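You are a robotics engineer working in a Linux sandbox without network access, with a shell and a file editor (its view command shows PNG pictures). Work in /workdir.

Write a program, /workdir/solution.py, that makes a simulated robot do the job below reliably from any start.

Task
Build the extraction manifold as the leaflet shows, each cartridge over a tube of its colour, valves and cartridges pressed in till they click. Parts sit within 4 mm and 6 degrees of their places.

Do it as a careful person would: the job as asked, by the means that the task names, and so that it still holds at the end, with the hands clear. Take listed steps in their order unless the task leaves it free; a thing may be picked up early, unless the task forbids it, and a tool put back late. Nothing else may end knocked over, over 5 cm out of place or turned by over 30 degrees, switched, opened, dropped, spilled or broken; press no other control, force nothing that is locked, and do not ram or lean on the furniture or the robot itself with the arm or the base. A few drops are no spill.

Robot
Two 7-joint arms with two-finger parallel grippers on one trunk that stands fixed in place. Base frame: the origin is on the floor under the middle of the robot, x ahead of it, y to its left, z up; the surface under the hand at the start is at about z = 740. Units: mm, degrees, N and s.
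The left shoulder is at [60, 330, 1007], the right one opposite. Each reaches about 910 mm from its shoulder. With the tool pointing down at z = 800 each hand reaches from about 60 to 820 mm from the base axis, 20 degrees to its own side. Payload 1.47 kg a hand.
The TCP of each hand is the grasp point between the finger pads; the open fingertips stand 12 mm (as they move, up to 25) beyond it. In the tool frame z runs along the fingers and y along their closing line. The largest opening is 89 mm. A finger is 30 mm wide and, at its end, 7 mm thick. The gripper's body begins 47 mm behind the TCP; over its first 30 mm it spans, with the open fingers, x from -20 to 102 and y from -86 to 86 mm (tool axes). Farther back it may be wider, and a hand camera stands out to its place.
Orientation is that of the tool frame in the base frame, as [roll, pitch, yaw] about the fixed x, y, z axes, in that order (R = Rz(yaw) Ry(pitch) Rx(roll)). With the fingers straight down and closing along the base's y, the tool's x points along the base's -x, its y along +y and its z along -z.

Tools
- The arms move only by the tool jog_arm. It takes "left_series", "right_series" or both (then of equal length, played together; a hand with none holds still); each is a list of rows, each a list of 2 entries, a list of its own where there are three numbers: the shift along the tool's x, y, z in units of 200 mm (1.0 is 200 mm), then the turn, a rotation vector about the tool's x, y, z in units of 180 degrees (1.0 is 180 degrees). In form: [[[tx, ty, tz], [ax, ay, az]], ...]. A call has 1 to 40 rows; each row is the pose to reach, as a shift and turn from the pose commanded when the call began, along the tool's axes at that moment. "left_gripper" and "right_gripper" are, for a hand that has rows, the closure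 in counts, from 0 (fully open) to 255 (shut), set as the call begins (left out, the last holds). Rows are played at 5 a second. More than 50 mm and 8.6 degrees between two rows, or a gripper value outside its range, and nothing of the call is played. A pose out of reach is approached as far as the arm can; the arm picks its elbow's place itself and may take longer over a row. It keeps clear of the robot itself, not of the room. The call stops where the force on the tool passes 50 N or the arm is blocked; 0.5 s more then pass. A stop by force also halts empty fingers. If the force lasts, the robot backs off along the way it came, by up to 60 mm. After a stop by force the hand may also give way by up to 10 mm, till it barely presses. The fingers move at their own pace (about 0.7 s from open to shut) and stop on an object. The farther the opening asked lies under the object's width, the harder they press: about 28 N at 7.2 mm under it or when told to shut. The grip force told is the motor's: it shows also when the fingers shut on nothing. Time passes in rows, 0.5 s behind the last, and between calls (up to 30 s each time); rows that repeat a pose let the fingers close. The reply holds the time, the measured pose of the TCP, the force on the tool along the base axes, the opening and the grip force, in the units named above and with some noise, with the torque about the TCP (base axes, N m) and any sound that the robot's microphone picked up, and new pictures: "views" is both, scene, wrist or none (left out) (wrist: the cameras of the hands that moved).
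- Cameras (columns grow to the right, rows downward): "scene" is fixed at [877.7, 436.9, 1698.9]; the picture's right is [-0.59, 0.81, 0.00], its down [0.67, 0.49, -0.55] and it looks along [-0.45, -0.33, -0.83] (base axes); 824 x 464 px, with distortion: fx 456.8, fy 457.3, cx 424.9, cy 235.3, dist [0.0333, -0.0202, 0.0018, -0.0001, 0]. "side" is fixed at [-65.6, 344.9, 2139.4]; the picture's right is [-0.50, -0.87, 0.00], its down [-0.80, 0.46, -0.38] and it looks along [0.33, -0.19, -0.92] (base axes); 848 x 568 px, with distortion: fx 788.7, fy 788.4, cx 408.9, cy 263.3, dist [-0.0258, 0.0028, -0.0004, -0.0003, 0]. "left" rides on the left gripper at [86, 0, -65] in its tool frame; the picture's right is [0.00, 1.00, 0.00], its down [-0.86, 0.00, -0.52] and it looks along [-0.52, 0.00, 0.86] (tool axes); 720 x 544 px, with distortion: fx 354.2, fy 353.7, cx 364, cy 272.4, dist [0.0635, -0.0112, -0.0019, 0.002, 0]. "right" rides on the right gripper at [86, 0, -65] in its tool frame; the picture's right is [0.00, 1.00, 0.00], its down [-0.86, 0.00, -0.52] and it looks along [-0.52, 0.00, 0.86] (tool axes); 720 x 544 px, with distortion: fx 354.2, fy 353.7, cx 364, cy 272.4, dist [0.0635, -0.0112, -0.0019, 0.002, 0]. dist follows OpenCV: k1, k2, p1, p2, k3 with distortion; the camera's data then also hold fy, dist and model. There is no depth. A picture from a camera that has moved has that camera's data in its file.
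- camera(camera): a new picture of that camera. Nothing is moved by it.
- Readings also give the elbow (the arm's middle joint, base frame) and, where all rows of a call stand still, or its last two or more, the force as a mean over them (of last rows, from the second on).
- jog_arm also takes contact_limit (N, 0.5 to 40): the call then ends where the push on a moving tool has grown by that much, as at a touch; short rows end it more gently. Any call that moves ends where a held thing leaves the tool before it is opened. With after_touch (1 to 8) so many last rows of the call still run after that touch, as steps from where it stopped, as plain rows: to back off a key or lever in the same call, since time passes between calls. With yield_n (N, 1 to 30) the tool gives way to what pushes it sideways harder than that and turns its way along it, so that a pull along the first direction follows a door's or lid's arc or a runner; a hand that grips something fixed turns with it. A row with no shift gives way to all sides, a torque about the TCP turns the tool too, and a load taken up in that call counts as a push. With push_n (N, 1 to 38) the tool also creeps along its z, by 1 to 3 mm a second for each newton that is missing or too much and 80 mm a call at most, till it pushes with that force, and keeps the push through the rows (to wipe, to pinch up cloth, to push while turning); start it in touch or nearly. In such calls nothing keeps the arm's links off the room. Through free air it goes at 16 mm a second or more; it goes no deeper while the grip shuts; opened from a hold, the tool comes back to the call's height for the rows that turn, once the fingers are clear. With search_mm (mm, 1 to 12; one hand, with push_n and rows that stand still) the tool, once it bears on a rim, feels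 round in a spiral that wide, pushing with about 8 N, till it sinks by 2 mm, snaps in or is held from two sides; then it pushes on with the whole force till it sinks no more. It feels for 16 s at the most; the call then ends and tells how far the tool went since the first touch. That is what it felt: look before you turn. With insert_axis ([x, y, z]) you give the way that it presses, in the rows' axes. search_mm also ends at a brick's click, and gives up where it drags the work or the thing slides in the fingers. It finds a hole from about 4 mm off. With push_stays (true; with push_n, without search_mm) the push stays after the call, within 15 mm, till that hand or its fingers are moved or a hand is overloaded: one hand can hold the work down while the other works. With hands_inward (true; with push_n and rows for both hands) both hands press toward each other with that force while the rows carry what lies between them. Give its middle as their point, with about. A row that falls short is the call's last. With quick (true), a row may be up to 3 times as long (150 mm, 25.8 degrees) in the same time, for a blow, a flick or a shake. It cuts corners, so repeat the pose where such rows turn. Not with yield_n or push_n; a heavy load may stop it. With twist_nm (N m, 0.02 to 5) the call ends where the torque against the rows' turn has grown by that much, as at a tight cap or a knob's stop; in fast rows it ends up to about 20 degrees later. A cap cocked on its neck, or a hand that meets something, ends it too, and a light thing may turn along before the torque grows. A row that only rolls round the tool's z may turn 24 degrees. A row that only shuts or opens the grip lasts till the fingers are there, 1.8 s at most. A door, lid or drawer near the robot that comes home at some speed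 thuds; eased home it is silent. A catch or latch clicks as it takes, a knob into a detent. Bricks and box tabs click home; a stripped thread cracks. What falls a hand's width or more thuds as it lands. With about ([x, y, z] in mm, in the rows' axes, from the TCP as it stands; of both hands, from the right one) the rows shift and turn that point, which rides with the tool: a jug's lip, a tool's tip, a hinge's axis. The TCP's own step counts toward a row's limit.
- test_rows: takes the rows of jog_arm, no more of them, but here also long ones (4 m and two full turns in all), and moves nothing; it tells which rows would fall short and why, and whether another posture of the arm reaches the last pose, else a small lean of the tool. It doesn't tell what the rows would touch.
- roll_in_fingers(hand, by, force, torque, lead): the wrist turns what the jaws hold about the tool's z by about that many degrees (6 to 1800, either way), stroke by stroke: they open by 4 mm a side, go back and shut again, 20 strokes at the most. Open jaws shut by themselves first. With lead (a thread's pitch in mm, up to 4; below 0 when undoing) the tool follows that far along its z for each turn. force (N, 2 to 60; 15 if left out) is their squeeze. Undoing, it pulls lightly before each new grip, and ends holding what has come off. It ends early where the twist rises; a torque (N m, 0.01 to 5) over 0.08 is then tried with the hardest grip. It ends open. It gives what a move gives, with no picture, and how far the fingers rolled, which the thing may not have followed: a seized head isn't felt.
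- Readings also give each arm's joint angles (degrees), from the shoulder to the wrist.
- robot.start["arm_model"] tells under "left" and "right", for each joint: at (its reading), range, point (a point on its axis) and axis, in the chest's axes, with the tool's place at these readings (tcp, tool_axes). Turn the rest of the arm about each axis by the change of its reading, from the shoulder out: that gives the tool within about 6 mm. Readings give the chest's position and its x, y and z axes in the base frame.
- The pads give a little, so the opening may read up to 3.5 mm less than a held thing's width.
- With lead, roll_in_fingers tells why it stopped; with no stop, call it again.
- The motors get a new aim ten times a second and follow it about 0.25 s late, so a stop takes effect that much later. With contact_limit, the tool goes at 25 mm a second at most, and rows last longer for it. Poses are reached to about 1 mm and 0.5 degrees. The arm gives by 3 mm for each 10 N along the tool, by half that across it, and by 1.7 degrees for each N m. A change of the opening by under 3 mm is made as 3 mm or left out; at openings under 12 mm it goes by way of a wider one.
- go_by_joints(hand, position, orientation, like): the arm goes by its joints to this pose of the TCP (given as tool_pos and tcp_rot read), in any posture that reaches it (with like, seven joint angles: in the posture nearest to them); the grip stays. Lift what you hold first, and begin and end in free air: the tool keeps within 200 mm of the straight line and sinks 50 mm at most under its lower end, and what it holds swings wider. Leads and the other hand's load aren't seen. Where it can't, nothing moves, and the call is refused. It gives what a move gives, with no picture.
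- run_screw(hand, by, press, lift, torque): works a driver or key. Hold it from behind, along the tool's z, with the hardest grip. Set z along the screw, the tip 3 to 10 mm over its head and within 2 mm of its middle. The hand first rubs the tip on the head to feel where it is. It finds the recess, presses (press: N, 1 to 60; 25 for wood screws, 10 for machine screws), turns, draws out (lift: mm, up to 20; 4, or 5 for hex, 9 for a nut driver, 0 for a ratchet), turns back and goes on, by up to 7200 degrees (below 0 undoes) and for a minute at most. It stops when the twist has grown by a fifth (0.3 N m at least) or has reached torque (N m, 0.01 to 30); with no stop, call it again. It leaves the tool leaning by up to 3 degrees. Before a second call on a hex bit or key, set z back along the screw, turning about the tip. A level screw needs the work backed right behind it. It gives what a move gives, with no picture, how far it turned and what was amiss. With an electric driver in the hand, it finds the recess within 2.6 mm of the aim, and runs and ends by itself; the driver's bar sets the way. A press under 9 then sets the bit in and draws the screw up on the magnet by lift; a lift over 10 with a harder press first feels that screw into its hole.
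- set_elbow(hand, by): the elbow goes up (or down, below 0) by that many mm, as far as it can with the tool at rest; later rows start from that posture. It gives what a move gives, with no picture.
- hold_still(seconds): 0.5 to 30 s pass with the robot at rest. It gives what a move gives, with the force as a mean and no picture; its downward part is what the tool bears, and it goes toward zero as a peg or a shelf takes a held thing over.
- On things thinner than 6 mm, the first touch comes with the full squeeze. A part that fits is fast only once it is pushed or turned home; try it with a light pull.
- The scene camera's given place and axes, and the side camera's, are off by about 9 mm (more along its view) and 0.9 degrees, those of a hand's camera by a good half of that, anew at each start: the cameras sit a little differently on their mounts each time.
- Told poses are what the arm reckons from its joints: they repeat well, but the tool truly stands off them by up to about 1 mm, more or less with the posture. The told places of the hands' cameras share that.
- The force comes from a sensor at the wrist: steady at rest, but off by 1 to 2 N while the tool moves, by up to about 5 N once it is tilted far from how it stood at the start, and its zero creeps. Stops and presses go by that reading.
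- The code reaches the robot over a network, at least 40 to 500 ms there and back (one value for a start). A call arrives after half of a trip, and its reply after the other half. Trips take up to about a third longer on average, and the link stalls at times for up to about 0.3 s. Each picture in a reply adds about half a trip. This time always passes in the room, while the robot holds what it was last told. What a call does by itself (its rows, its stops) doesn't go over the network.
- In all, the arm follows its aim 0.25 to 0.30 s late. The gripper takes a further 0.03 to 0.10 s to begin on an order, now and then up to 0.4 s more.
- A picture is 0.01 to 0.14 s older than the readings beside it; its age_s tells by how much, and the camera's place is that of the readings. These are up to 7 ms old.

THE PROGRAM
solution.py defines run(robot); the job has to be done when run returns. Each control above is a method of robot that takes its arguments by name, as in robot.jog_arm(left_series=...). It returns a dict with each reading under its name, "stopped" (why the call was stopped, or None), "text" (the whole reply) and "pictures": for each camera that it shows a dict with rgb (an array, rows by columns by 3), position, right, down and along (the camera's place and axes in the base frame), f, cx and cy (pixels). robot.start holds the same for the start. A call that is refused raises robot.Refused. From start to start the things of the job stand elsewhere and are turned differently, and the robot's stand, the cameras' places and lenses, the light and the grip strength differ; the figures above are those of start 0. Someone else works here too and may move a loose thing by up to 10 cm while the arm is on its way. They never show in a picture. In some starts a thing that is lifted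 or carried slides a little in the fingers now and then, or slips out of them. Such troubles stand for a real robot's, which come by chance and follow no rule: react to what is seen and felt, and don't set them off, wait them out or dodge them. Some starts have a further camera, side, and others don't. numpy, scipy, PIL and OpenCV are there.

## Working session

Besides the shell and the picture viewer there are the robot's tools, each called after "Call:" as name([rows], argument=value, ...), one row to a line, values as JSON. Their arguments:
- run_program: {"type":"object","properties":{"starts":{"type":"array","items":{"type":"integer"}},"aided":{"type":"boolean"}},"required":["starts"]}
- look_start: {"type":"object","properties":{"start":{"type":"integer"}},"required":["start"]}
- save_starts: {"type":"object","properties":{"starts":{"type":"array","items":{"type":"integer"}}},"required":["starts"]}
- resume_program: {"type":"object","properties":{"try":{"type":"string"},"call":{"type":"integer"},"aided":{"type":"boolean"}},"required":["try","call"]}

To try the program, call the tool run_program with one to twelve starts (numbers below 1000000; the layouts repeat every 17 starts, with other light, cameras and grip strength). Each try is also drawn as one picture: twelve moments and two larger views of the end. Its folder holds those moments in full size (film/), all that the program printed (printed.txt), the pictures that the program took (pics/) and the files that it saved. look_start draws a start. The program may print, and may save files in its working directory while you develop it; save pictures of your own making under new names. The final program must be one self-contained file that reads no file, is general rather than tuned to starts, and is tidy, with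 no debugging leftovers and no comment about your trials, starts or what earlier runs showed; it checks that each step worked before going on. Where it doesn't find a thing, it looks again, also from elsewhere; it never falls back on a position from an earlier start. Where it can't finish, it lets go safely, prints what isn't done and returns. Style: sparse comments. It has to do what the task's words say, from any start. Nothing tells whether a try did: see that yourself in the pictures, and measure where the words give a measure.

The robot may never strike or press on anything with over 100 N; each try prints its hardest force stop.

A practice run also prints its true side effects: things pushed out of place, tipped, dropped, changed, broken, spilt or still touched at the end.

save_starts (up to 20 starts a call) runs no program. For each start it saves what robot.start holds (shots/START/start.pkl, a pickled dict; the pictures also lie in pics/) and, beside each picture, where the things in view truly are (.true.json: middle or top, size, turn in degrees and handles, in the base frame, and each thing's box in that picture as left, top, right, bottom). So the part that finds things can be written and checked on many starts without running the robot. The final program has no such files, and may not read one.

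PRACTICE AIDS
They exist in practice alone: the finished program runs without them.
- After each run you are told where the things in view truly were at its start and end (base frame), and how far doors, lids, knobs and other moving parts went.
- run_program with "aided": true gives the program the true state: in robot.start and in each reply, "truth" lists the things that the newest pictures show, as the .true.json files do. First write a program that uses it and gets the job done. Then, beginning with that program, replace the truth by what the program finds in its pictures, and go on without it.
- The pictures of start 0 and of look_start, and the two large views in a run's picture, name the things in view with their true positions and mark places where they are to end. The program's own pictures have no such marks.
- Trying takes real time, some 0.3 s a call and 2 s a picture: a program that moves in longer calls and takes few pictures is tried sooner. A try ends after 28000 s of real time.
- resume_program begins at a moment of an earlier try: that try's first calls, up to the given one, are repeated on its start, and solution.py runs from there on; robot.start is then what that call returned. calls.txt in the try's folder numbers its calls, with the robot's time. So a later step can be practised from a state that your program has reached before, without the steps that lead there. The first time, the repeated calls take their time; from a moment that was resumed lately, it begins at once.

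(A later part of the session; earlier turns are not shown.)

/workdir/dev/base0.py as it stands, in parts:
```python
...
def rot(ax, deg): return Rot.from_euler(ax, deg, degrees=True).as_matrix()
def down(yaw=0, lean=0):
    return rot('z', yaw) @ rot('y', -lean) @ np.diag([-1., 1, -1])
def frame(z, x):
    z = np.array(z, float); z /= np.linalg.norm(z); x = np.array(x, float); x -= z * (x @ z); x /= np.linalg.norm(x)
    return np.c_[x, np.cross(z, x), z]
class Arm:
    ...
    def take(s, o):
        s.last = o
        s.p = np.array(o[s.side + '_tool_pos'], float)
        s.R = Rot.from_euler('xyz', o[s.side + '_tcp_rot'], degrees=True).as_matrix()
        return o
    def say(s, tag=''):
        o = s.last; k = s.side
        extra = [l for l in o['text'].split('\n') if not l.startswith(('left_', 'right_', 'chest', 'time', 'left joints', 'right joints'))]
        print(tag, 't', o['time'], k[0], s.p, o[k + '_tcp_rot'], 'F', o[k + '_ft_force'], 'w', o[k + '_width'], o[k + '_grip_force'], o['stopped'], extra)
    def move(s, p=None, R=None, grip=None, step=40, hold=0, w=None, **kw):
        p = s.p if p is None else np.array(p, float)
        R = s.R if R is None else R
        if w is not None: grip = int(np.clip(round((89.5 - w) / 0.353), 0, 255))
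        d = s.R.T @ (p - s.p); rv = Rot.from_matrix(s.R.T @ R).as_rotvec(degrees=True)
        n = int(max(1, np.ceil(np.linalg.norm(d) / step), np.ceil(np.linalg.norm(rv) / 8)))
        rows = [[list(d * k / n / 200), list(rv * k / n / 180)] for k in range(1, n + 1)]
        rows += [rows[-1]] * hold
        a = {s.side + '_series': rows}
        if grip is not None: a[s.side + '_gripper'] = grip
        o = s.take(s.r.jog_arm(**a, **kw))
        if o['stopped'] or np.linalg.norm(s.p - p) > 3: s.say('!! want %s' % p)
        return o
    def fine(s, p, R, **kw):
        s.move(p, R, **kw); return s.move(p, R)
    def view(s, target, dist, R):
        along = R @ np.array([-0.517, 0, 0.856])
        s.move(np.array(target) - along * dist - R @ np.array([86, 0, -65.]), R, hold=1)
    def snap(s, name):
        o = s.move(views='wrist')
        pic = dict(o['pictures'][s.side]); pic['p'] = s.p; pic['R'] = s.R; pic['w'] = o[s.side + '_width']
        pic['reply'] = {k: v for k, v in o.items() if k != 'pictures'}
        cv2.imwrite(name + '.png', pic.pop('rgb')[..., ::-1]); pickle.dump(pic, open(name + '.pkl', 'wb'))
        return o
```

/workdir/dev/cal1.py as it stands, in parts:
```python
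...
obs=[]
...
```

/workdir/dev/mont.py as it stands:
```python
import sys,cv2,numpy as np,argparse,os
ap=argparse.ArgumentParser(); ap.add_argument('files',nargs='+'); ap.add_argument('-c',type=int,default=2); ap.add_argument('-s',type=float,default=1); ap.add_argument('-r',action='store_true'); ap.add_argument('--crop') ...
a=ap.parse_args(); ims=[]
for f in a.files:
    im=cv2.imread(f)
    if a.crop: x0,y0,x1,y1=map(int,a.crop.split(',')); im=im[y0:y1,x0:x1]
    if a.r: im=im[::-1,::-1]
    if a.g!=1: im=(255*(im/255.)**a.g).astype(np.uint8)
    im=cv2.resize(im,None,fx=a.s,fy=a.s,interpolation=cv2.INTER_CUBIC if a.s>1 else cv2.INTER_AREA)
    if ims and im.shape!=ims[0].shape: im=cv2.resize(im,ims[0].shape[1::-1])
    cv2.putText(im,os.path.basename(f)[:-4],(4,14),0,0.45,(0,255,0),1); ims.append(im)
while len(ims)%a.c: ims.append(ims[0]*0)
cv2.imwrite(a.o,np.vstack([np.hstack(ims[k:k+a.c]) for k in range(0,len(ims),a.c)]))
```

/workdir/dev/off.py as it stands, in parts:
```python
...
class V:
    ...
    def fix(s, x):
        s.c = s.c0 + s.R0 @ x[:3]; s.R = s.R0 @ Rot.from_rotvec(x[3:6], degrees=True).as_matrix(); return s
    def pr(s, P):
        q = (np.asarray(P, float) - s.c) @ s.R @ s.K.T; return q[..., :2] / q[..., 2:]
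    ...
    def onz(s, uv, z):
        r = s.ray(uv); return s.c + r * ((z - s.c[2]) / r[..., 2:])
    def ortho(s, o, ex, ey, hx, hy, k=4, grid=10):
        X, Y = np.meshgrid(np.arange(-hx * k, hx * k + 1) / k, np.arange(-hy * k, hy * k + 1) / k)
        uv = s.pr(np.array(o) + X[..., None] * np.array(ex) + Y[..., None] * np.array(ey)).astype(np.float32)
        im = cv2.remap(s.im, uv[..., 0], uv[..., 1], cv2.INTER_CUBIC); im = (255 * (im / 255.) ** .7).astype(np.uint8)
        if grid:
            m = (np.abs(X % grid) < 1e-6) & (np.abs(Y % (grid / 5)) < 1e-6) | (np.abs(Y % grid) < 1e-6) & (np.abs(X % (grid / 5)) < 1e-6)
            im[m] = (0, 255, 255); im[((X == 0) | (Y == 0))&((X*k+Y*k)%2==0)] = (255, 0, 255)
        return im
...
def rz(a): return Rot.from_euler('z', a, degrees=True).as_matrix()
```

```bash
cd /workdir; cat >> dev/cal1.py <<'EOF'
np.set_printoptions(precision=2)
M=np.array([[x,y,0] for x in(-46,0,46) for y in (-24,24)])
for sel in (range(21),range(7),[0,1,2,3],[1,3,5]):
    ob=[o for o in obs if o[0] in sel]
    def f(x):
        for v in vs: v.fix(x[:6])
        Q=M@rz(x[9]).T+x[6:9]
        return np.concatenate([vs[i].pr(Q[j])-uv for i,j,uv in ob]+[x[:3]/50,x[3:6]/5])
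    r=least_squares(f,np.r_[-5,-7,0,0,0,0,319,297,778,115],loss='cauchy',f_scale=.5)
    print(r.x,np.median(abs(r.fun)))
    if len(sel)==21: np.save('tmp/calL.npy',r.x[:6])
M0=vs[0].d['R'].T@vs[0].R0
for v in vs[:10]: print(v.d['R'].T@(v.c0-v.d['p']), Rot.from_matrix(v.d['R'].T@v.R0@M0.T).as_rotvec(degrees=True))
EOF
python3 dev/cal1.py | tail -14
cat > tmp/a.py <<'EOF'
import sys; sys.path.insert(0,'dev')
from off import *
x=np.load('tmp/calL.npy')
vs=[V('runs/004_start0/L%02d'%k).fix(x) for k in range(21)]
R=rz(-168); c=np.array([531,285,853])+R@[0,15,0]
ims=[vs[k].ortho(c,R[:,0],-R[:,1],100,95,k=3,grid=0) for k in (7,8,9,10,11,12)]
for im in ims:
    for sx in(-1,1):
        for sy in (-1,1):
            for a,b in ((83,58),(75,50)): cv2.circle(im,(300+3*sx*a,285+3*sy*b),1,(0,255,0),-1)
cv2.imwrite('tmp/m.png',np.vstack([np.hstack(ims[:3]),np.hstack(ims[3:])]))
EOF
python3 tmp/a.py
```

```text
[ -5.67  -6.67  -3.93   0.2    0.06   0.37 318.62 297.48 778.07 115.09] 0.0979125612213636
[ -5.23  -7.1   -3.77   0.12  -0.02   0.78 318.61 297.46 778.31 114.66] 0.08284863197479808
[ -6.05  -6.52  -4.05   0.22   0.13   0.37 318.65 297.4  778.44 115.1 ] 0.05698458489550262
[ -6.27  -9.98   0.4    0.04   0.19   0.18 318.54 297.33 773.62 115.34] 0.09093561629930491
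[ 87.14   0.11 -65.48] [0. 0. 0.]
[ 86.52   0.2  -65.85] [0.08 0.02 0.04]
[ 86.39   0.05 -65.8 ] [ 0.02  0.05 -0.01]
[ 86.     0.52 -65.75] [0.09 0.04 0.02]
[ 86.69  -0.04 -65.8 ] [0.1  0.03 0.  ]
[ 85.9   -0.19 -66.  ] [0.08 0.11 0.  ]
[ 86.64  -0.48 -65.6 ] [ 0.06  0.09 -0.03]
[ 86.45  -0.39 -65.9 ] [ 0.08  0.07 -0.05]
[ 86.13  -0.22 -66.05] [ 0.04  0.11 -0.03]
[ 86.33  -0.09 -65.78] [0.09 0.05 0.01]
```

View /workdir/tmp/m.png

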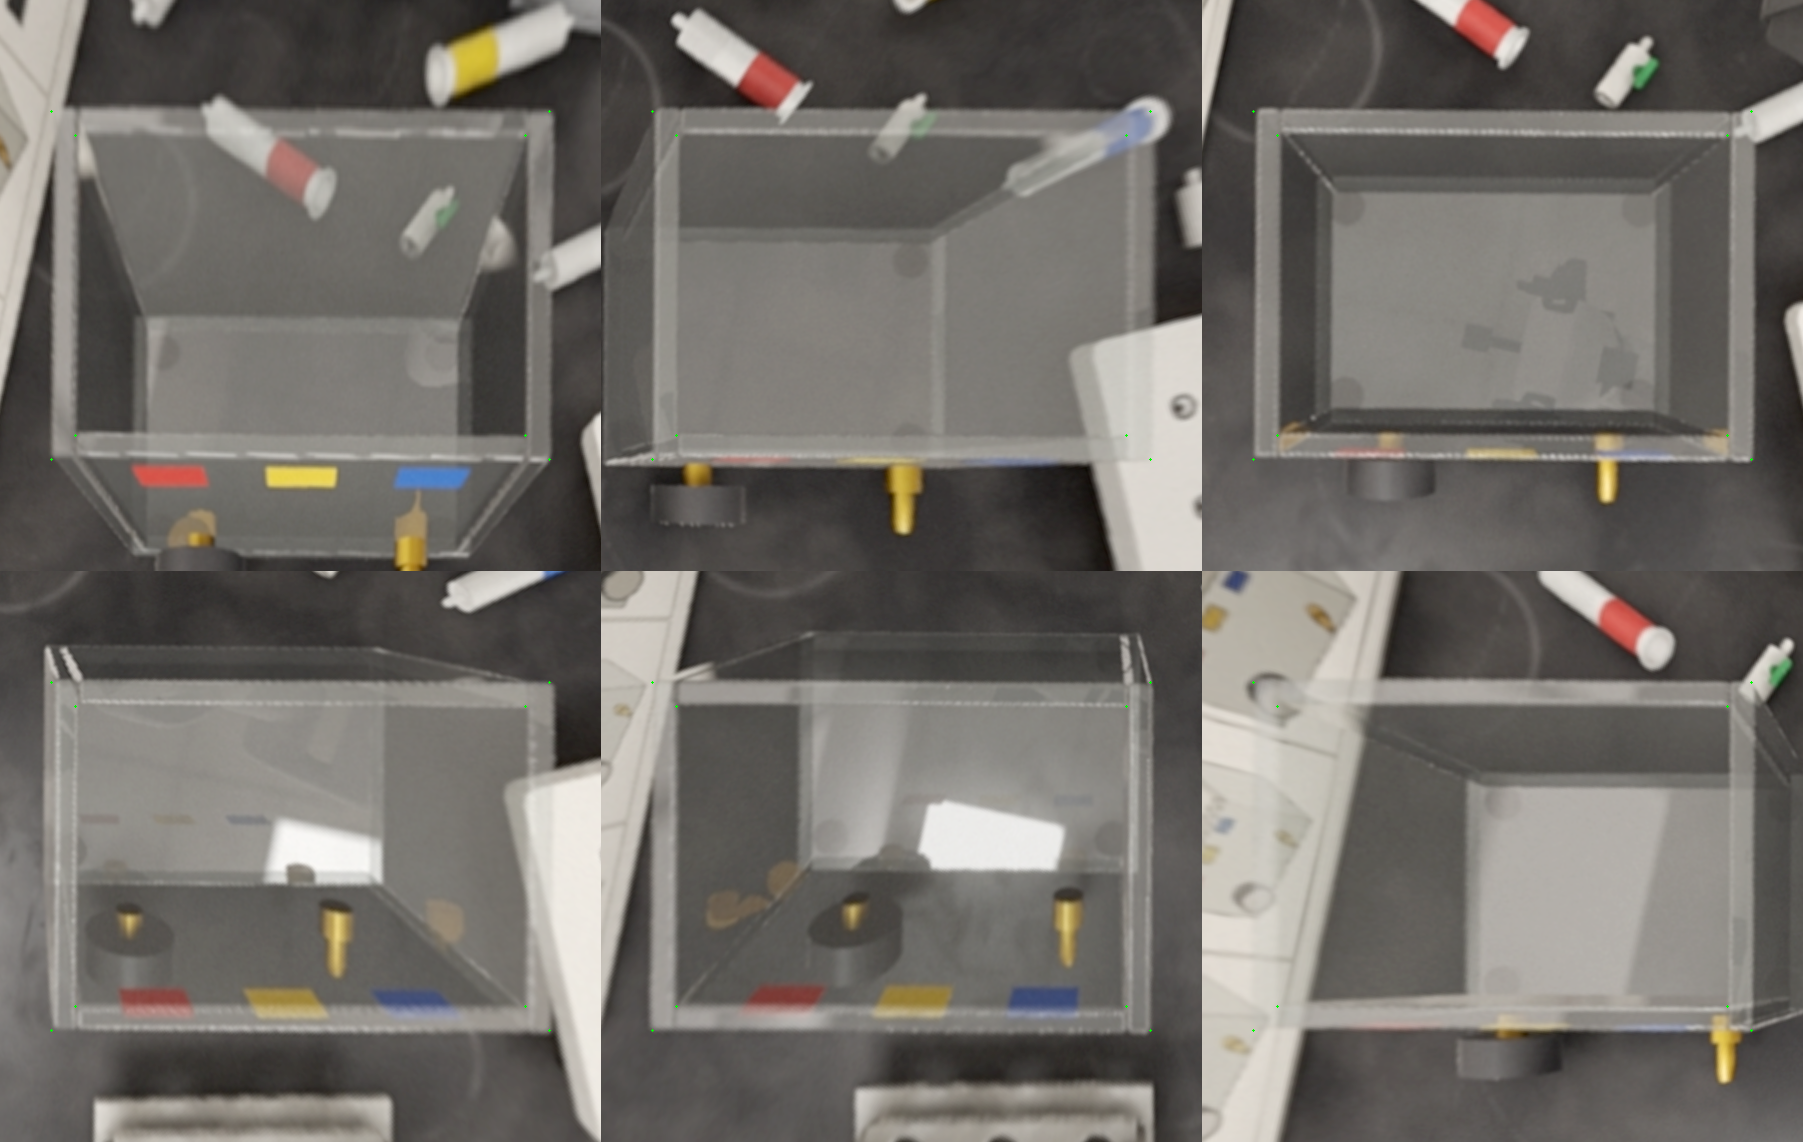

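```bash
cd /workdir; cat > tmp/a.py <<'EOF'
import sys; sys.path.insert(0,'dev')
from off import *
x=np.load('tmp/calL.npy')
vs=[V('runs/004_start0/L%02d'%k).fix(x) for k in range(21)]
# plate height by photo-consistency
def best(vv,c,R,hx,hy,zs):
    out=[]
    for z in zs:
        im=[v.ortho([*c,z],R[:,0],-R[:,1],hx,hy,k=2,grid=0).mean(2) for v in vv]
        im=[np.hypot(*np.gradient(cv2.GaussianBlur(i,(0,0),1))) for i in im]
        out.append((np.median(im,0)**2).sum())
    return zs[np.argmax(out)]
Rr=rz(-167); z=best(vs[14:21],[472,479],Rr,80,55,np.arange(790,812,.5)); print('rack top',z)
ims=[vs[14].ortho([472,479,z],Rr[:,0],-Rr[:,1],85,60,k=5)]
R=rz(-168); c=np.array([531,285,853])+R@[0.6,15,0]
ims+=[vs[7].ortho(c+R@[0,-58,-50],R[:,0],[0,0,-1],85,60,k=5)]
p=V('runs/002_start0/pics/014_left').fix(x)
ims+=[p.ortho([472,479,800],[0,-1,0],[0,0,-1],85,60,k=5)]
p=V('runs/002_start0/pics/017_left').fix(x)
ims+=[p.ortho([318.6,297.5,778],[0,-1,0],[0,0,-1],85,60,k=5)]
cv2.imwrite('tmp/m.png',np.vstack([np.hstack(ims[:2]),np.hstack(ims[2:])]))
EOF
python3 tmp/a.py
```

```text
rack top 798.0
```

View /workdir/tmp/m.png

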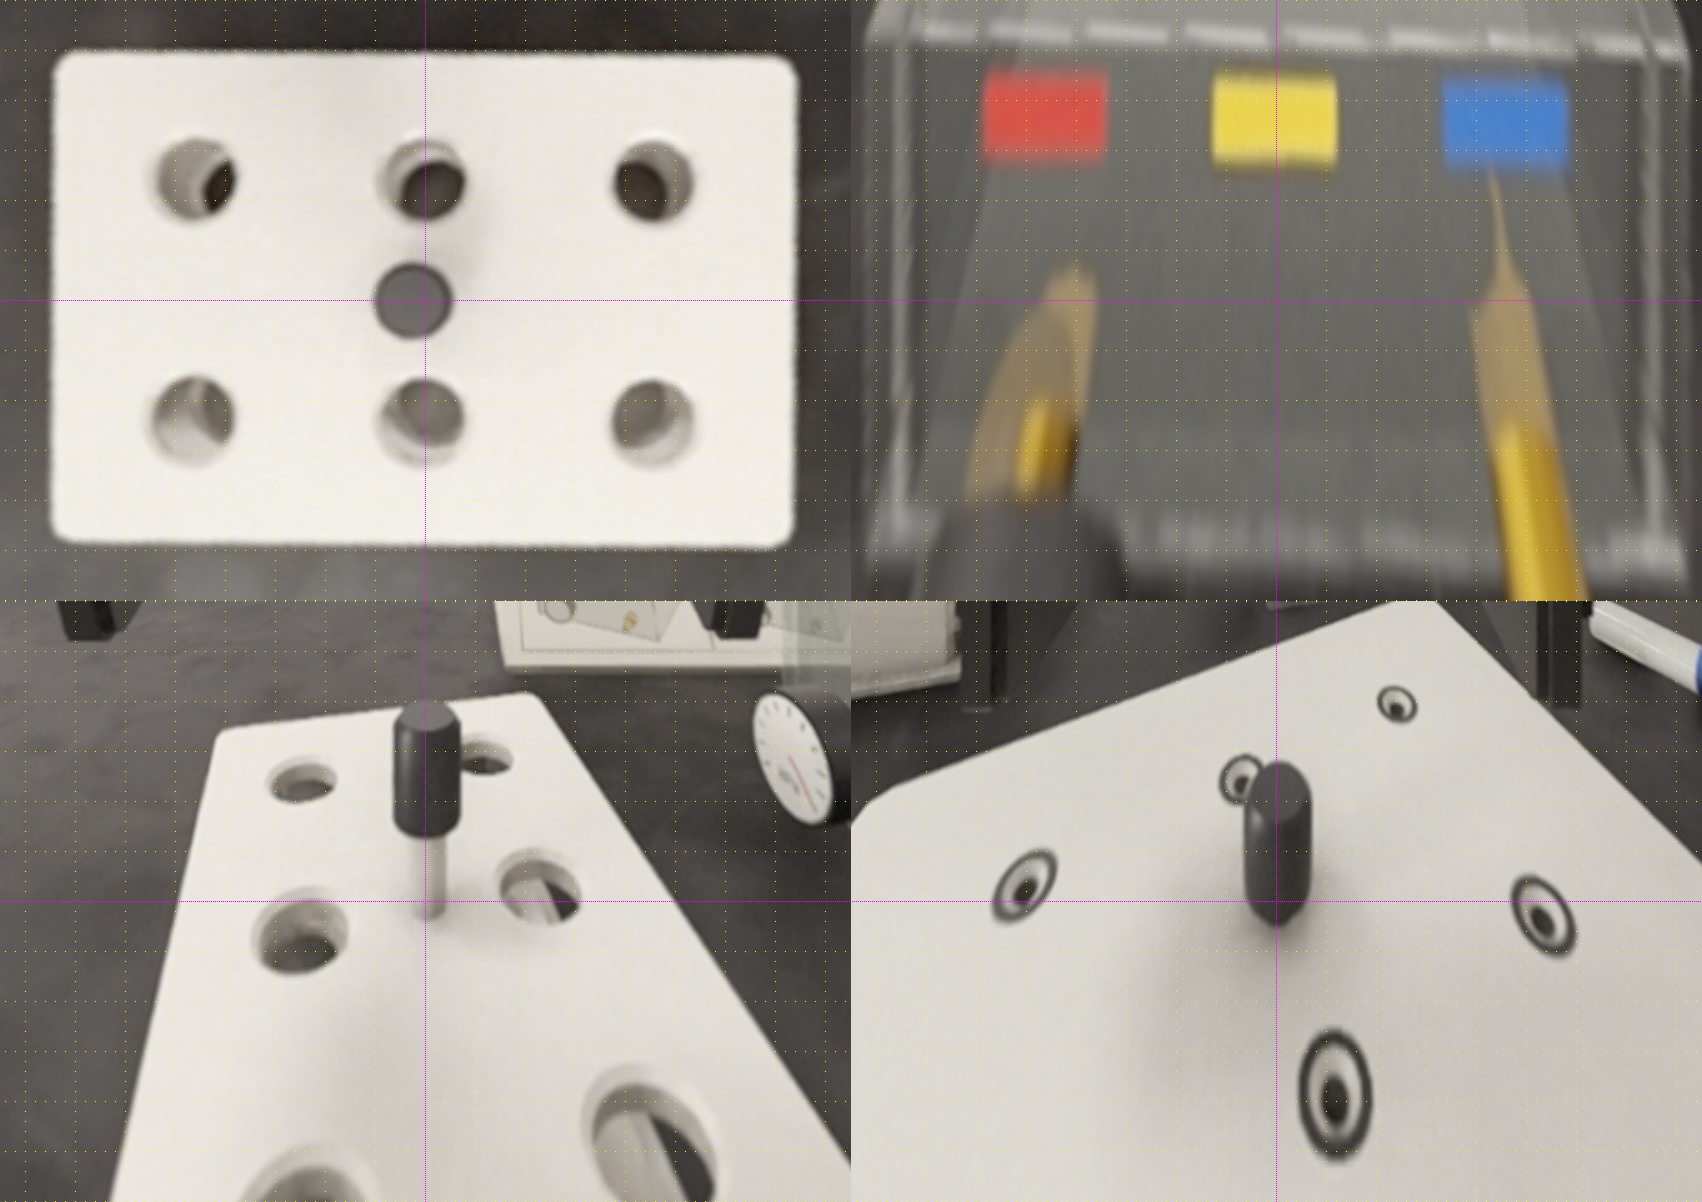

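```bash
cd /workdir
cat > tmp/a.py <<'EOF'
import sys; sys.path.insert(0,'dev')
from off import *
vs=[V('runs/004_start0/R%02d'%k) for k in (0,1,2,6)]
def blobs(v):
    g=cv2.GaussianBlur(v.g,(0,0),0.7); bg=cv2.morphologyEx(g,cv2.MORPH_CLOSE,np.ones((15,15)))
    m=ndi.binary_fill_holes((g<0.75*bg)&(bg>110)); n,l,st,c=cv2.connectedComponentsWithStats(m.astype(np.uint8))
    return np.array([c[i] for i in range(1,n) if 10<st[i,4]<120 and st[i,4]>0.65*st[i,2]*st[i,3]]).reshape(-1,2)
b=vs[0].onz(blobs(vs[0]),760); print(b[:,:2].T)
M=np.array([[0,y,0] for y in range(-100,101,40)]); obs=[]
for i,v in enumerate(vs):
    b=blobs(v)
    for j,p in enumerate(M+[335,-90,762]):
        d=np.linalg.norm(b-v.pr(p),axis=1)
        if d.min()<20: obs.append((i,j,b[d.argmin()]))
def f(x):
    for v in vs: v.fix(x[:6])
    Q=M@rz(x[9]).T+x[6:9]
    return np.concatenate([vs[i].pr(Q[j])-uv for i,j,uv in obs]+[x[:3]/50,x[3:6]/5])
r=least_squares(f,np.r_[0,0,0,0,0,0,335,-90,760,0],loss='soft_l1',f_scale=.5); print(len(obs),r.x,np.median(abs(r.fun))); np.save('tmp/calR.npy',r.x[:6])
def best(vv,c,R,hx,hy,zs):
    out=[]
    for z in zs:
        im=[v.ortho([*c,z],R[:,0],-R[:,1],hx,hy,k=2,grid=0).mean(2) for v in vv]
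        im=[np.hypot(*np.gradient(cv2.GaussianBlur(i,(0,0),1))) for i in im]
        out.append((np.median(im,0)**2).sum())
    return zs[np.argmax(out)]
ims=[]
for x in (335,445,555):
    z=best(vs,[x,-90],rz(90),135,35,np.arange(750,805,1.)); print(x,z)
    ims.append(vs[0].ortho([x,-90,z],[0,-1,0],[-1,0,0],140,40,k=3))
top=np.vstack(ims)
xl=np.load('tmp/calL.npy')
def part(name,c,a,hx=46,hy=13,k=9,x=xl):
    v=V(name).fix(x); a=np.array(a,float); n=np.cross(a,np.array(c)-v.c); n/=np.linalg.norm(n)
    return v.ortho(c,a,n,hx,hy,k=k)
b=np.vstack([part('runs/002_start0/pics/019_left',[342,157,746],rz(-68)[:,0]),part('runs/002_start0/pics/010_left',[581,137,749],rz(-25)[:,0]),part('runs/004_start0/H3',[555,10,787],[0,0,-1],x=r.x[:6])])
cv2.imwrite('tmp/m.png',np.hstack([top[:b.shape[0]],b]))
EOF
python3 tmp/a.py
```

```text
[[ 301.15  334.39  334.09  336.28  335.73  335.19  335.01  388.31  440.28  438.49  438.43  438.23  440.14  439.27  445.99  447.8   446.8   447.2   446.82  447.02  446.07  447.11  446.13  447.57
   448.25  454.57  454.51  456.19  455.54  455.35  476.58  486.67  564.52  572.98  576.46  586.01  590.52  595.56  598.58  604.04  605.57]
 [ -51.19  -28.47   11.41 -187.36 -147.55 -108.18  -68.13  -86.67 -259.32  -65.25  -21.79   21.62 -195.25 -109.05   14.2  -144.41 -116.61 -100.49  -73.22  -57.1   -29.83  -13.44   30.53 -203.7
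  -187.57  -21.47   22.8  -195.35 -151.43 -108.48   52.25 -163.65  -64.86  -62.52 -148.09 -101.69   32.78   39.68 -209.66   47.09 -111.31]]
24 [  0.64   3.58  -0.95   0.45  -0.58   1.14 335.92 -88.84 759.84  -0.72] 0.1224891891498956
335 760.0
445 787.0
555 790.0
```

View /workdir/tmp/m.png

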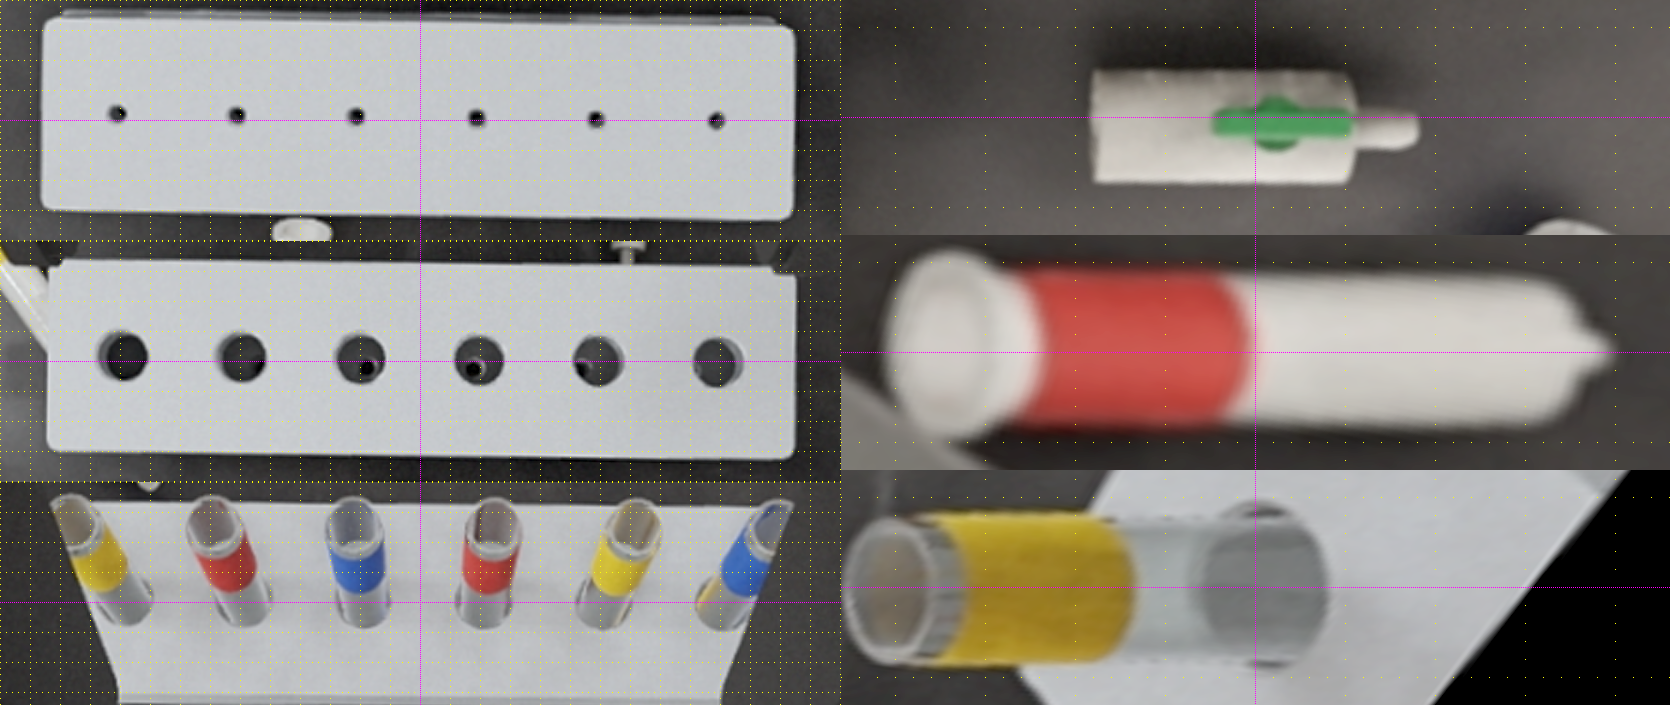

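```bash
cd /workdir
cat > dev/truth.py <<'EOF'
import json,glob
def truth(i):
    seen={}
    for f in glob.glob(f'/workdir/shots/{i%17}/pics/*.true.json'):
        for t in json.load(open(f))['things']: seen[(t['name'],tuple(t['centre']))]=t
    return list(seen.values())
EOF
cat > tmp/a.py <<'EOF'
import sys; sys.path.insert(0,'dev')
from off import *; from truth import truth
allp=[]
for i in range(17):
    T=truth(i); tb=np.mean([t['centre'] for t in T if 'tube' in t['name']],0); tk=[t for t in T if 'tank' in t['name']][0]
    out=[];dt=[]
    for t in T:
        if t['tilt']>45:
            v='valve' in t['name']; a=rz(t['yaw']-(90 if v else 0))[:,0]; P=np.array(t['centre'])+np.linspace(-.5,.5,9)[:,None]*t['size'][2]*a; allp.append(t['centre'])
            d=min(np.linalg.norm(np.maximum(abs(P[:,:2]-[tb[0]-k,tb[1]])-[32,125],0),axis=1).min() for k in (0,110,220)); out.append(round(d))
            dt.append(round(np.linalg.norm(np.maximum(abs(((P-tk['centre'])@rz(tk['yaw']))[:,:2])-[83,73],0),axis=1).min()))
    print(i,tb[:2],sorted(out)[:3],sorted(dt)[:2],end=' | ')
print(np.min(allp,0),np.max(allp,0))
EOF
python3 tmp/a.py
python3 - <<'EOF'
s=open('/workdir/dev/base0.py').read()
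s=s.replace("o[k + '_grip_force'], o['stopped'], extra)","o[k + '_grip_force'], [e[:150] for e in extra])").replace("        if o['stopped'] or np.linalg.norm(s.p - p) > 3: s.say('!! want %s' % p)\n","        if 'out of reach' in o['text']: s.say('!! want %s' % p)\n")
open('/workdir/dev/base0.py','w').write(s)
EOF
cat dev/base0.py > solution.py; cat >> solution.py <<'EOF'
Z = np.array([0, 0, 1.])
def tr(A, name, near):
    t = min((t for t in A.last['truth'] if name in t['name']), key=lambda t: np.linalg.norm(np.array(t['centre']) - near))
    print('   truth', t['name'], t['centre'], t['yaw'], t['tilt'], t['foot_top_z'])
def run(robot):
    L = Arm(robot, 'left'); R = Arm(robot, 'right')
    R.move([420, -350, 1000], down(-90))
    TR = rot('z', -168.2); T = np.array([531, 285, 0]) + TR @ [0.6, 15, 0]
    rk = np.array([472.2, 479.3, 0])
    L.move(rk + Z * 920, down(102.6), w=35); L.fine(rk + Z * 838, down(102.6)); L.move(grip=255, hold=3); L.say('rack')
    L.move(rk + Z * 975, down(102.6)); L.say('lifted'); tr(L, 'rack', rk)
    L.fine(T + Z * 965, down(101.8)); L.snap('rack_over'); tr(L, 'rack', rk)
    L.move(T + Z * 835, down(101.8), step=4, contact_limit=6); L.say('rack in'); tr(L, 'rack', rk)
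    L.move(w=30, hold=2); L.move(T + Z * 990); tr(L, 'rack', rk); tr(L, 'tank', rk)
    tb = np.array([555, -30, 0])
    L.move(tb + Z * 920, down(90), w=32); L.fine(tb + Z * 835, down(90)); L.snap('tube_pick'); L.move(w=12, hold=3); L.say('tube')
    L.move(tb + Z * 965, down(90)); h = T + TR @ [-46, 24, 0]
    L.move(h + Z * 965, down(101.8)); L.fine(h + Z * 910, down(101.8)); L.snap('tube_over'); tr(L, 'tube', h)
    L.move(h + Z * 830, down(101.8), step=4, contact_limit=4); L.say('tube in'); tr(L, 'tube', h)
    L.move(w=26, hold=2); L.move(h + Z * 990); tr(L, 'tube', h)
    L.view(T + Z * 850, 230, down(180, -30)); L.snap('tank_rack')
    ld = np.array([318.6, 297.5, 0])
    L.move(ld + Z * 960, down(205), w=35); L.fine(ld + Z * 806, down(205)); L.move(grip=255, hold=3); L.say('lid')
    L.move(ld + Z * 945, down(205)); L.say('lifted'); L.move(T + Z * 945, down(101.8)); L.fine(T + Z * 930, down(101.8)); L.snap('lid_over'); tr(L, 'lid', h)
    L.move(T + Z * 870, down(101.8), step=3, contact_limit=6); L.say('lid on'); tr(L, 'lid', h)
    L.move(w=30, hold=2); L.move(T + Z * 990); tr(L, 'lid', h)
    a = np.array([0, -1, -1]) / 2 ** .5; b = np.array([0, 1, -1]) / 2 ** .5
    H = np.array([400, -50, 980.]); RR = frame(b, a); RL = frame(a, -b)
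    L.move([400, 200, 1050], down(90), w=26)
    R.view([438, -270, 746], 200, down(-20)); R.snap('v1')
    R.view([438, -270, 746], 200, down(-110)); R.snap('v2')
    R.view([438, -270, 746], 200, down(-200)); R.snap('v3')
    R.view([410, 85, 746], 230, down(-180)); R.snap('c1')
    R.view([410, 85, 746], 230, down(-90)); R.snap('c2')
    R.view([410, 85, 746], 230, down(0)); R.snap('c3')
EOF
```

```text
0 [555. -90.] [4, 22, 23] [37, 60] | 1 [ 586. -123.] [1, 10, 10] [77, 102] | 2 [535.33 -32.  ] [6, 9, 31] [202, 206] | 3 [ 596.5  -113.83] [9, 28, 39] [33, 101] | 4 [586.5 -14. ] [0, 12, 24] [28, 33] | 5 [694.17   7.  ] [0, 0, 0] [38, 91] | 6 [667.67 -73.5 ] [42, 44, 44] [39, 52] | 7 [638.5  -84.33] [0, 15, 17] [55, 60] | 8 [ 648.33 -133.  ] [5, 21, 24] [47, 65] | 9 [555. -40.] [5, 36, 45] [101, 252] | 10 [605. -40.] [5, 21, 24] [47, 151] | 11 [585.83  60.  ] [0, 3, 21] [53, 67] | 12 [ 655. -190.] [1, 12, 16] [32, 42] | 13 [ 555. -140.] [7, 17, 21] [78, 174] | 14 [655. -90.] [0, 1, 37] [67, 85] | 15 [605. -40.] [7, 22, 32] [44, 48] | 16 [ 605. -140.] [5, 15, 17] [24, 67] | [ 251. -381.  745.] [796. 367. 754.]
```

Call:
run_program(starts=[0], aided=true)

```text
start 0: the program ran to its end; ended at 98 s after 52 calls; force stops 0; side effects: none; picture: runs/005_start0/film.png
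truly, at the start (base frame, mm): manifold tank middle [531.0, 285.0, 796.0], turned -168.0 degrees; collection rack middle [472.0, 479.0, 788.0], turned -167.0 degrees; manifold lid middle [319.0, 297.0, 770.0], turned 115.0 degrees; red collection tube middle [555.0, -110.0, 787.0], turned 90.0 degrees; yellow collection tube middle [555.0, 10.0, 787.0], turned 90.0 degrees; blue collection tube middle [555.0, -190.0, 787.0], turned 90.0 degrees; red collection tube middle [555.0, -30.0, 787.0], turned 90.0 degrees; yellow collection tube middle [555.0, -150.0, 787.0], turned 90.0 degrees; blue collection tube middle [555.0, -70.0, 787.0], turned 90.0 degrees; slip valve middle [502.0, -168.0, 748.0], turned -95.0 degrees; slip valve middle [340.0, 156.0, 748.0], turned 22.0 degrees; slip valve middle [389.0, -88.0, 748.0], turned 0.0 degrees; slip valve middle [266.0, -121.0, 748.0], turned 54.0 degrees; slip valve middle [492.0, 150.0, 748.0], turned -24.0 degrees; slip valve middle [438.0, -270.0, 748.0], turned -109.0 degrees; red sorbent cartridge middle [581.0, 137.0, 749.0], turned -25.0 degrees
truly, at the end (base frame, mm): manifold tank middle [531.0, 285.0, 796.0], turned -168.0 degrees; collection rack middle [533.0, 269.0, 799.0], turned -168.0 degrees; manifold lid middle [534.0, 270.0, 858.0], turned 12.0 degrees; red collection tube middle [555.0, -110.0, 787.0], turned 90.0 degrees; yellow collection tube middle [555.0, 10.0, 787.0], turned 90.0 degrees; blue collection tube middle [555.0, -190.0, 787.0], turned 90.0 degrees; red collection tube middle [583.0, 256.0, 797.0], turned 102.0 degrees; yellow collection tube middle [555.0, -150.0, 787.0], turned 90.0 degrees; blue collection tube middle [555.0, -70.0, 787.0], turned 90.0 degrees; slip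 valve middle [502.0, -168.0, 748.0], turned -95.0 degrees; slip valve middle [340.0, 156.0, 748.0], turned 22.0 degrees; slip valve middle [389.0, -88.0, 748.0], turned 0.0 degrees; slip valve middle [266.0, -121.0, 748.0], turned 54.0 degrees; slip valve middle [492.0, 150.0, 748.0], turned -24.0 degrees; slip valve middle [438.0, -270.0, 748.0], turned -109.0 degrees; red sorbent cartridge middle [581.0, 137.0, 749.0], turned -25.0 degrees
 924.0] -167.0 0 [876.0, 972.0]
   truth collection rack [533.0, 269.0, 915.0] -168.0 0 [867.0, 963.0]
rack in t 23.7 l [533.5 270.3 849.4] [180.0, 0.0, -78.4] F [0.2, 0.2, -0.2] w 14.0 27.9 ["stopped in row 32 (left hand): the force on the tool changed by as much as was asked; the commanded pose now lies on the row's line, as far along as t"]
   truth collection rack [534.0, 269.0, 799.0] -168.0 0 [751.0, 847.0]
   truth collection rack [533.0, 269.0, 799.0] -168.0 0 [751.0, 847.0]
   truth manifold tank [531.0, 285.0, 796.0] -168.0 0 [740.0, 853.0]
tube t 34.5 l [554.1 -29.8 834.4] [180.0, -0.2, -90.4] F [0.4, -0.1, 0.4] w 16.0 17.0 []
   truth yellow collection tube [555.0, 10.0, 787.0] 90.0 0 [745.0, 830.0]
tube in t 46.2 l [583.6 255.4 844.3] [179.7, -0.1, -78.2] F [0.7, -0.2, 0.3] w 16.0 16.8 ["stopped in row 18 (left hand): the force on the tool changed by as much as was asked; the commanded pose now lies on the row's line, as far along as t"]
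   truth red collection tube [583.0, 256.0, 798.0] 102.0 1 [755.0, 840.0]
   truth red collection tube [583.0, 256.0, 798.0] 102.0 0 [755.0, 840.0]
lid t 60.1 l [318.9 297.5 805.2] [-180.0, 0.2, 25.0] F [-0.3, 0.1, 1.0] w 14.0 28.1 []
lifted t 61.6 l [317.9 297.4 944.9] [180.0, 0.0, 25.1] F [0.4, -0.3, -1.4] w 14.0 28.0 []
   truth manifold lid [533.0, 270.0, 894.0] 12.0 0 [864.0, 924.0]
lid on t 71.8 l [534.5 269.9 893.3] [-179.9, -0.2, -78.3] F [0.7, -0.3, -0.5] w 14.0 27.9 ["stopped in row 15 (left hand): the force on the tool changed by as much as was asked; the commanded pose now lies on the row's line, as far along as t"]
   truth manifold lid [534.0, 270.0, 858.0] 12.0 0 [828.0, 887.0]
   truth manifold lid [534.0, 270.0, 858.0] 12.0 0 [828.0, 887.0]
!! want [442.91  85.   877.88] t 92.7 r [443.5  64.8 876.8] [-179.9, 0.2, -1.4] F [0.4, -0.1, -0.3] w 88.8 0.1 ['right hand out of reach, approached as far as the arm can: row 10 (row 10: the arm would meet the other arm; short by 21.0 mm and 1.0 degrees)']
!! want [410.   117.91 877.88] t 94.8 r [443.6  64.4 877.1] [-179.7, 0.1, -1.4] F [0.3, -0.3, 0.0] w 88.8 0.2 ['right hand out of reach, approached as far as the arm can: row 1 (row 1: the arm would meet the other arm; short by 5.0 mm and 8.0 degrees)']
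!! want [377.09  85.   877.88] t 96.9 r [443.6  64.4 877.1] [-179.7, 0.1, -1.4] F [0.4, -0.2, -0.1] w 88.8 0.1 ['right hand out of reach, approached as far as the arm can: row 1 (row 1: the arm would meet the other arm; short by 3.0 mm and 7.0 degrees)']
```

```bash
cd /workdir; D=$(ls -d runs/* | tail -1); echo $D; cut -c1-230 $D/printed.txt; python3 dev/mont.py -r -c 4 -s 0.6 -g 0.8 $D/rack_over.png $D/tube_pick.png $D/tube_over.png $D/tank_rack.png $D/lid_over.png $D/v1.png $D/v3.png $D/c1.png
```

```text
runs/005_start0
rack t 11.0 l [472.5 479.5 838.3] [180.0, 0.1, -77.4] F [0.0, 0.1, 0.1] w 14.0 28.2 []
lifted t 12.6 l [471.1 479.2 974.3] [180.0, 0.0, -77.4] F [0.3, 0.4, -1.9] w 14.0 28.6 []
   truth collection rack [471.0, 478.0, 924.0] -167.0 0 [876.0, 972.0]
   truth collection rack [533.0, 269.0, 915.0] -168.0 0 [867.0, 963.0]
rack in t 23.7 l [533.5 270.3 849.4] [180.0, 0.0, -78.4] F [0.2, 0.2, -0.2] w 14.0 27.9 ["stopped in row 32 (left hand): the force on the tool changed by as much as was asked; the commanded pose now lies on the row's line, as far 
   truth collection rack [534.0, 269.0, 799.0] -168.0 0 [751.0, 847.0]
   truth collection rack [533.0, 269.0, 799.0] -168.0 0 [751.0, 847.0]
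   truth manifold tank [531.0, 285.0, 796.0] -168.0 0 [740.0, 853.0]
tube t 34.5 l [554.1 -29.8 834.4] [180.0, -0.2, -90.4] F [0.4, -0.1, 0.4] w 16.0 17.0 []
   truth yellow collection tube [555.0, 10.0, 787.0] 90.0 0 [745.0, 830.0]
tube in t 46.2 l [583.6 255.4 844.3] [179.7, -0.1, -78.2] F [0.7, -0.2, 0.3] w 16.0 16.8 ["stopped in row 18 (left hand): the force on the tool changed by as much as was asked; the commanded pose now lies on the row's line, as far
   truth red collection tube [583.0, 256.0, 798.0] 102.0 1 [755.0, 840.0]
   truth red collection tube [583.0, 256.0, 798.0] 102.0 0 [755.0, 840.0]
lid t 60.1 l [318.9 297.5 805.2] [-180.0, 0.2, 25.0] F [-0.3, 0.1, 1.0] w 14.0 28.1 []
lifted t 61.6 l [317.9 297.4 944.9] [180.0, 0.0, 25.1] F [0.4, -0.3, -1.4] w 14.0 28.0 []
   truth manifold lid [533.0, 270.0, 894.0] 12.0 0 [864.0, 924.0]
lid on t 71.8 l [534.5 269.9 893.3] [-179.9, -0.2, -78.3] F [0.7, -0.3, -0.5] w 14.0 27.9 ["stopped in row 15 (left hand): the force on the tool changed by as much as was asked; the commanded pose now lies on the row's line, as fa
   truth manifold lid [534.0, 270.0, 858.0] 12.0 0 [828.0, 887.0]
   truth manifold lid [534.0, 270.0, 858.0] 12.0 0 [828.0, 887.0]
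!! want [442.91  85.   877.88] t 92.7 r [443.5  64.8 876.8] [-179.9, 0.2, -1.4] F [0.4, -0.1, -0.3] w 88.8 0.1 ['right hand out of reach, approached as far as the arm can: row 10 (row 10: the arm would meet the other arm; short by
!! want [410.   117.91 877.88] t 94.8 r [443.6  64.4 877.1] [-179.7, 0.1, -1.4] F [0.3, -0.3, 0.0] w 88.8 0.2 ['right hand out of reach, approached as far as the arm can: row 1 (row 1: the arm would meet the other arm; short by 5.
!! want [377.09  85.   877.88] t 96.9 r [443.6  64.4 877.1] [-179.7, 0.1, -1.4] F [0.4, -0.2, -0.1] w 88.8 0.1 ['right hand out of reach, approached as far as the arm can: row 1 (row 1: the arm would meet the other arm; short by 3
```

View /workdir/tmp/m.png

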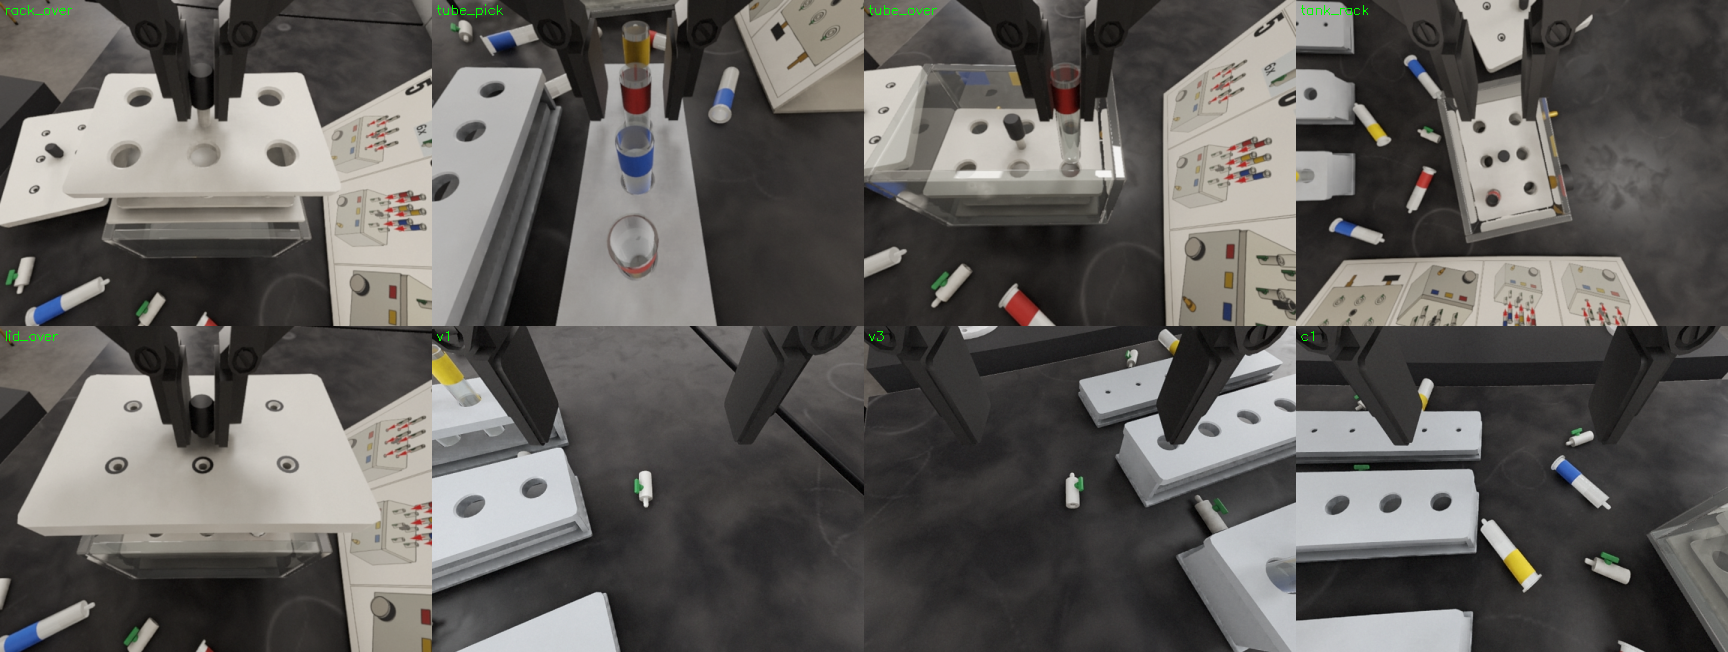

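```bash
cd /workdir
cat dev/base0.py > solution.py; cat > dev/t_common.py <<'EOF'
Z = np.array([0, 0, 1.])
def tr(A, name, near):
    t = min((t for t in A.last['truth'] if name in t['name']), key=lambda t: np.linalg.norm(np.array(t['centre']) - near))
    print('   truth', t['name'], t['centre'], t['yaw'], t['tilt'], t['foot_top_z'], 'in tool', A.R.T @ (t['centre'] - A.p))
a = np.array([0, -1, -1]) / 2 ** .5; b = np.array([0, 1, -1]) / 2 ** .5
H = np.array([400, -50, 950.]); RR = frame(b, a); RL = frame(a, -b)
TR = rot('z', -168.2); T = np.array([534.3, 270.2, 0])
EOF
cat dev/t_common.py >> solution.py; cat >> solution.py <<'EOF'
def run(robot):
    L = Arm(robot, 'left'); R = Arm(robot, 'right')
    R.move([440, -200, 920], down(-100), w=30)
    v = np.array([437.2, -272.4, 0]) + 12.5 * rot('z', 161)[:, 0]
    R.move(v + Z * 830, down(-19)); R.fine(v + Z * 766.5, down(-19)); R.snap('v_open')
    R.move(w=6, hold=3); R.say('valve'); R.snap('v_shut'); tr(R, 'valve', R.p)
    R.move(v + Z * 900, down(-19)); R.move([400, -150, 960], down(-90))
    print(R.last['right_joint angles'])
    o = R.take(robot.go_by_joints(hand='right', position=list(H - 20.5 * b), orientation=list(Rot.from_matrix(RR).as_euler('xyz', degrees=True)), like=[40, -30, -10, 140, -20, 40, 140])); R.say('joints'); print(R.last['right_joint angles'])
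    R.fine(H - 20.5 * b, RR); R.say(); tr(R, 'valve', R.p)
    L.move(H - a * 85, RL); L.snap('h1'); R.snap('h1r')
    L.fine(H - a * (30 - 13 + 25.3), RL); L.say(); L.snap('h2')
    L.move(grip=255, hold=3); L.say('L shut'); R.say(); tr(L, 'valve', L.p)
    R.move(w=32, hold=3); L.say('R open'); tr(L, 'valve', L.p)
    R.move(H - 20.5 * b + a * 20); R.move(H - 60 * b + a * 20); R.snap('h3r'); L.snap('h3')
    R.move([400, -350, 1000], down(90))
    port = T + TR @ [46, 24, 0]
    L.move([450, 150, 980], down(-90 + 0)); print(L.last['left_joint angles'])
    L.fine(port + Z * 925, down(-90)); L.snap('over'); tr(L, 'valve', L.p); print(port)
EOF
sed -i 's/L.move(\[450, 150, 980\], down(-90 + 0))/L.move([450, 150, 980], down(180)); L.move(port + Z * 980, down(281.8))/; s/L.fine(port + Z \* 925, down(-90))/L.fine(port + Z * 925, down(281.8))/' solution.py
```

```text
(no output)
```

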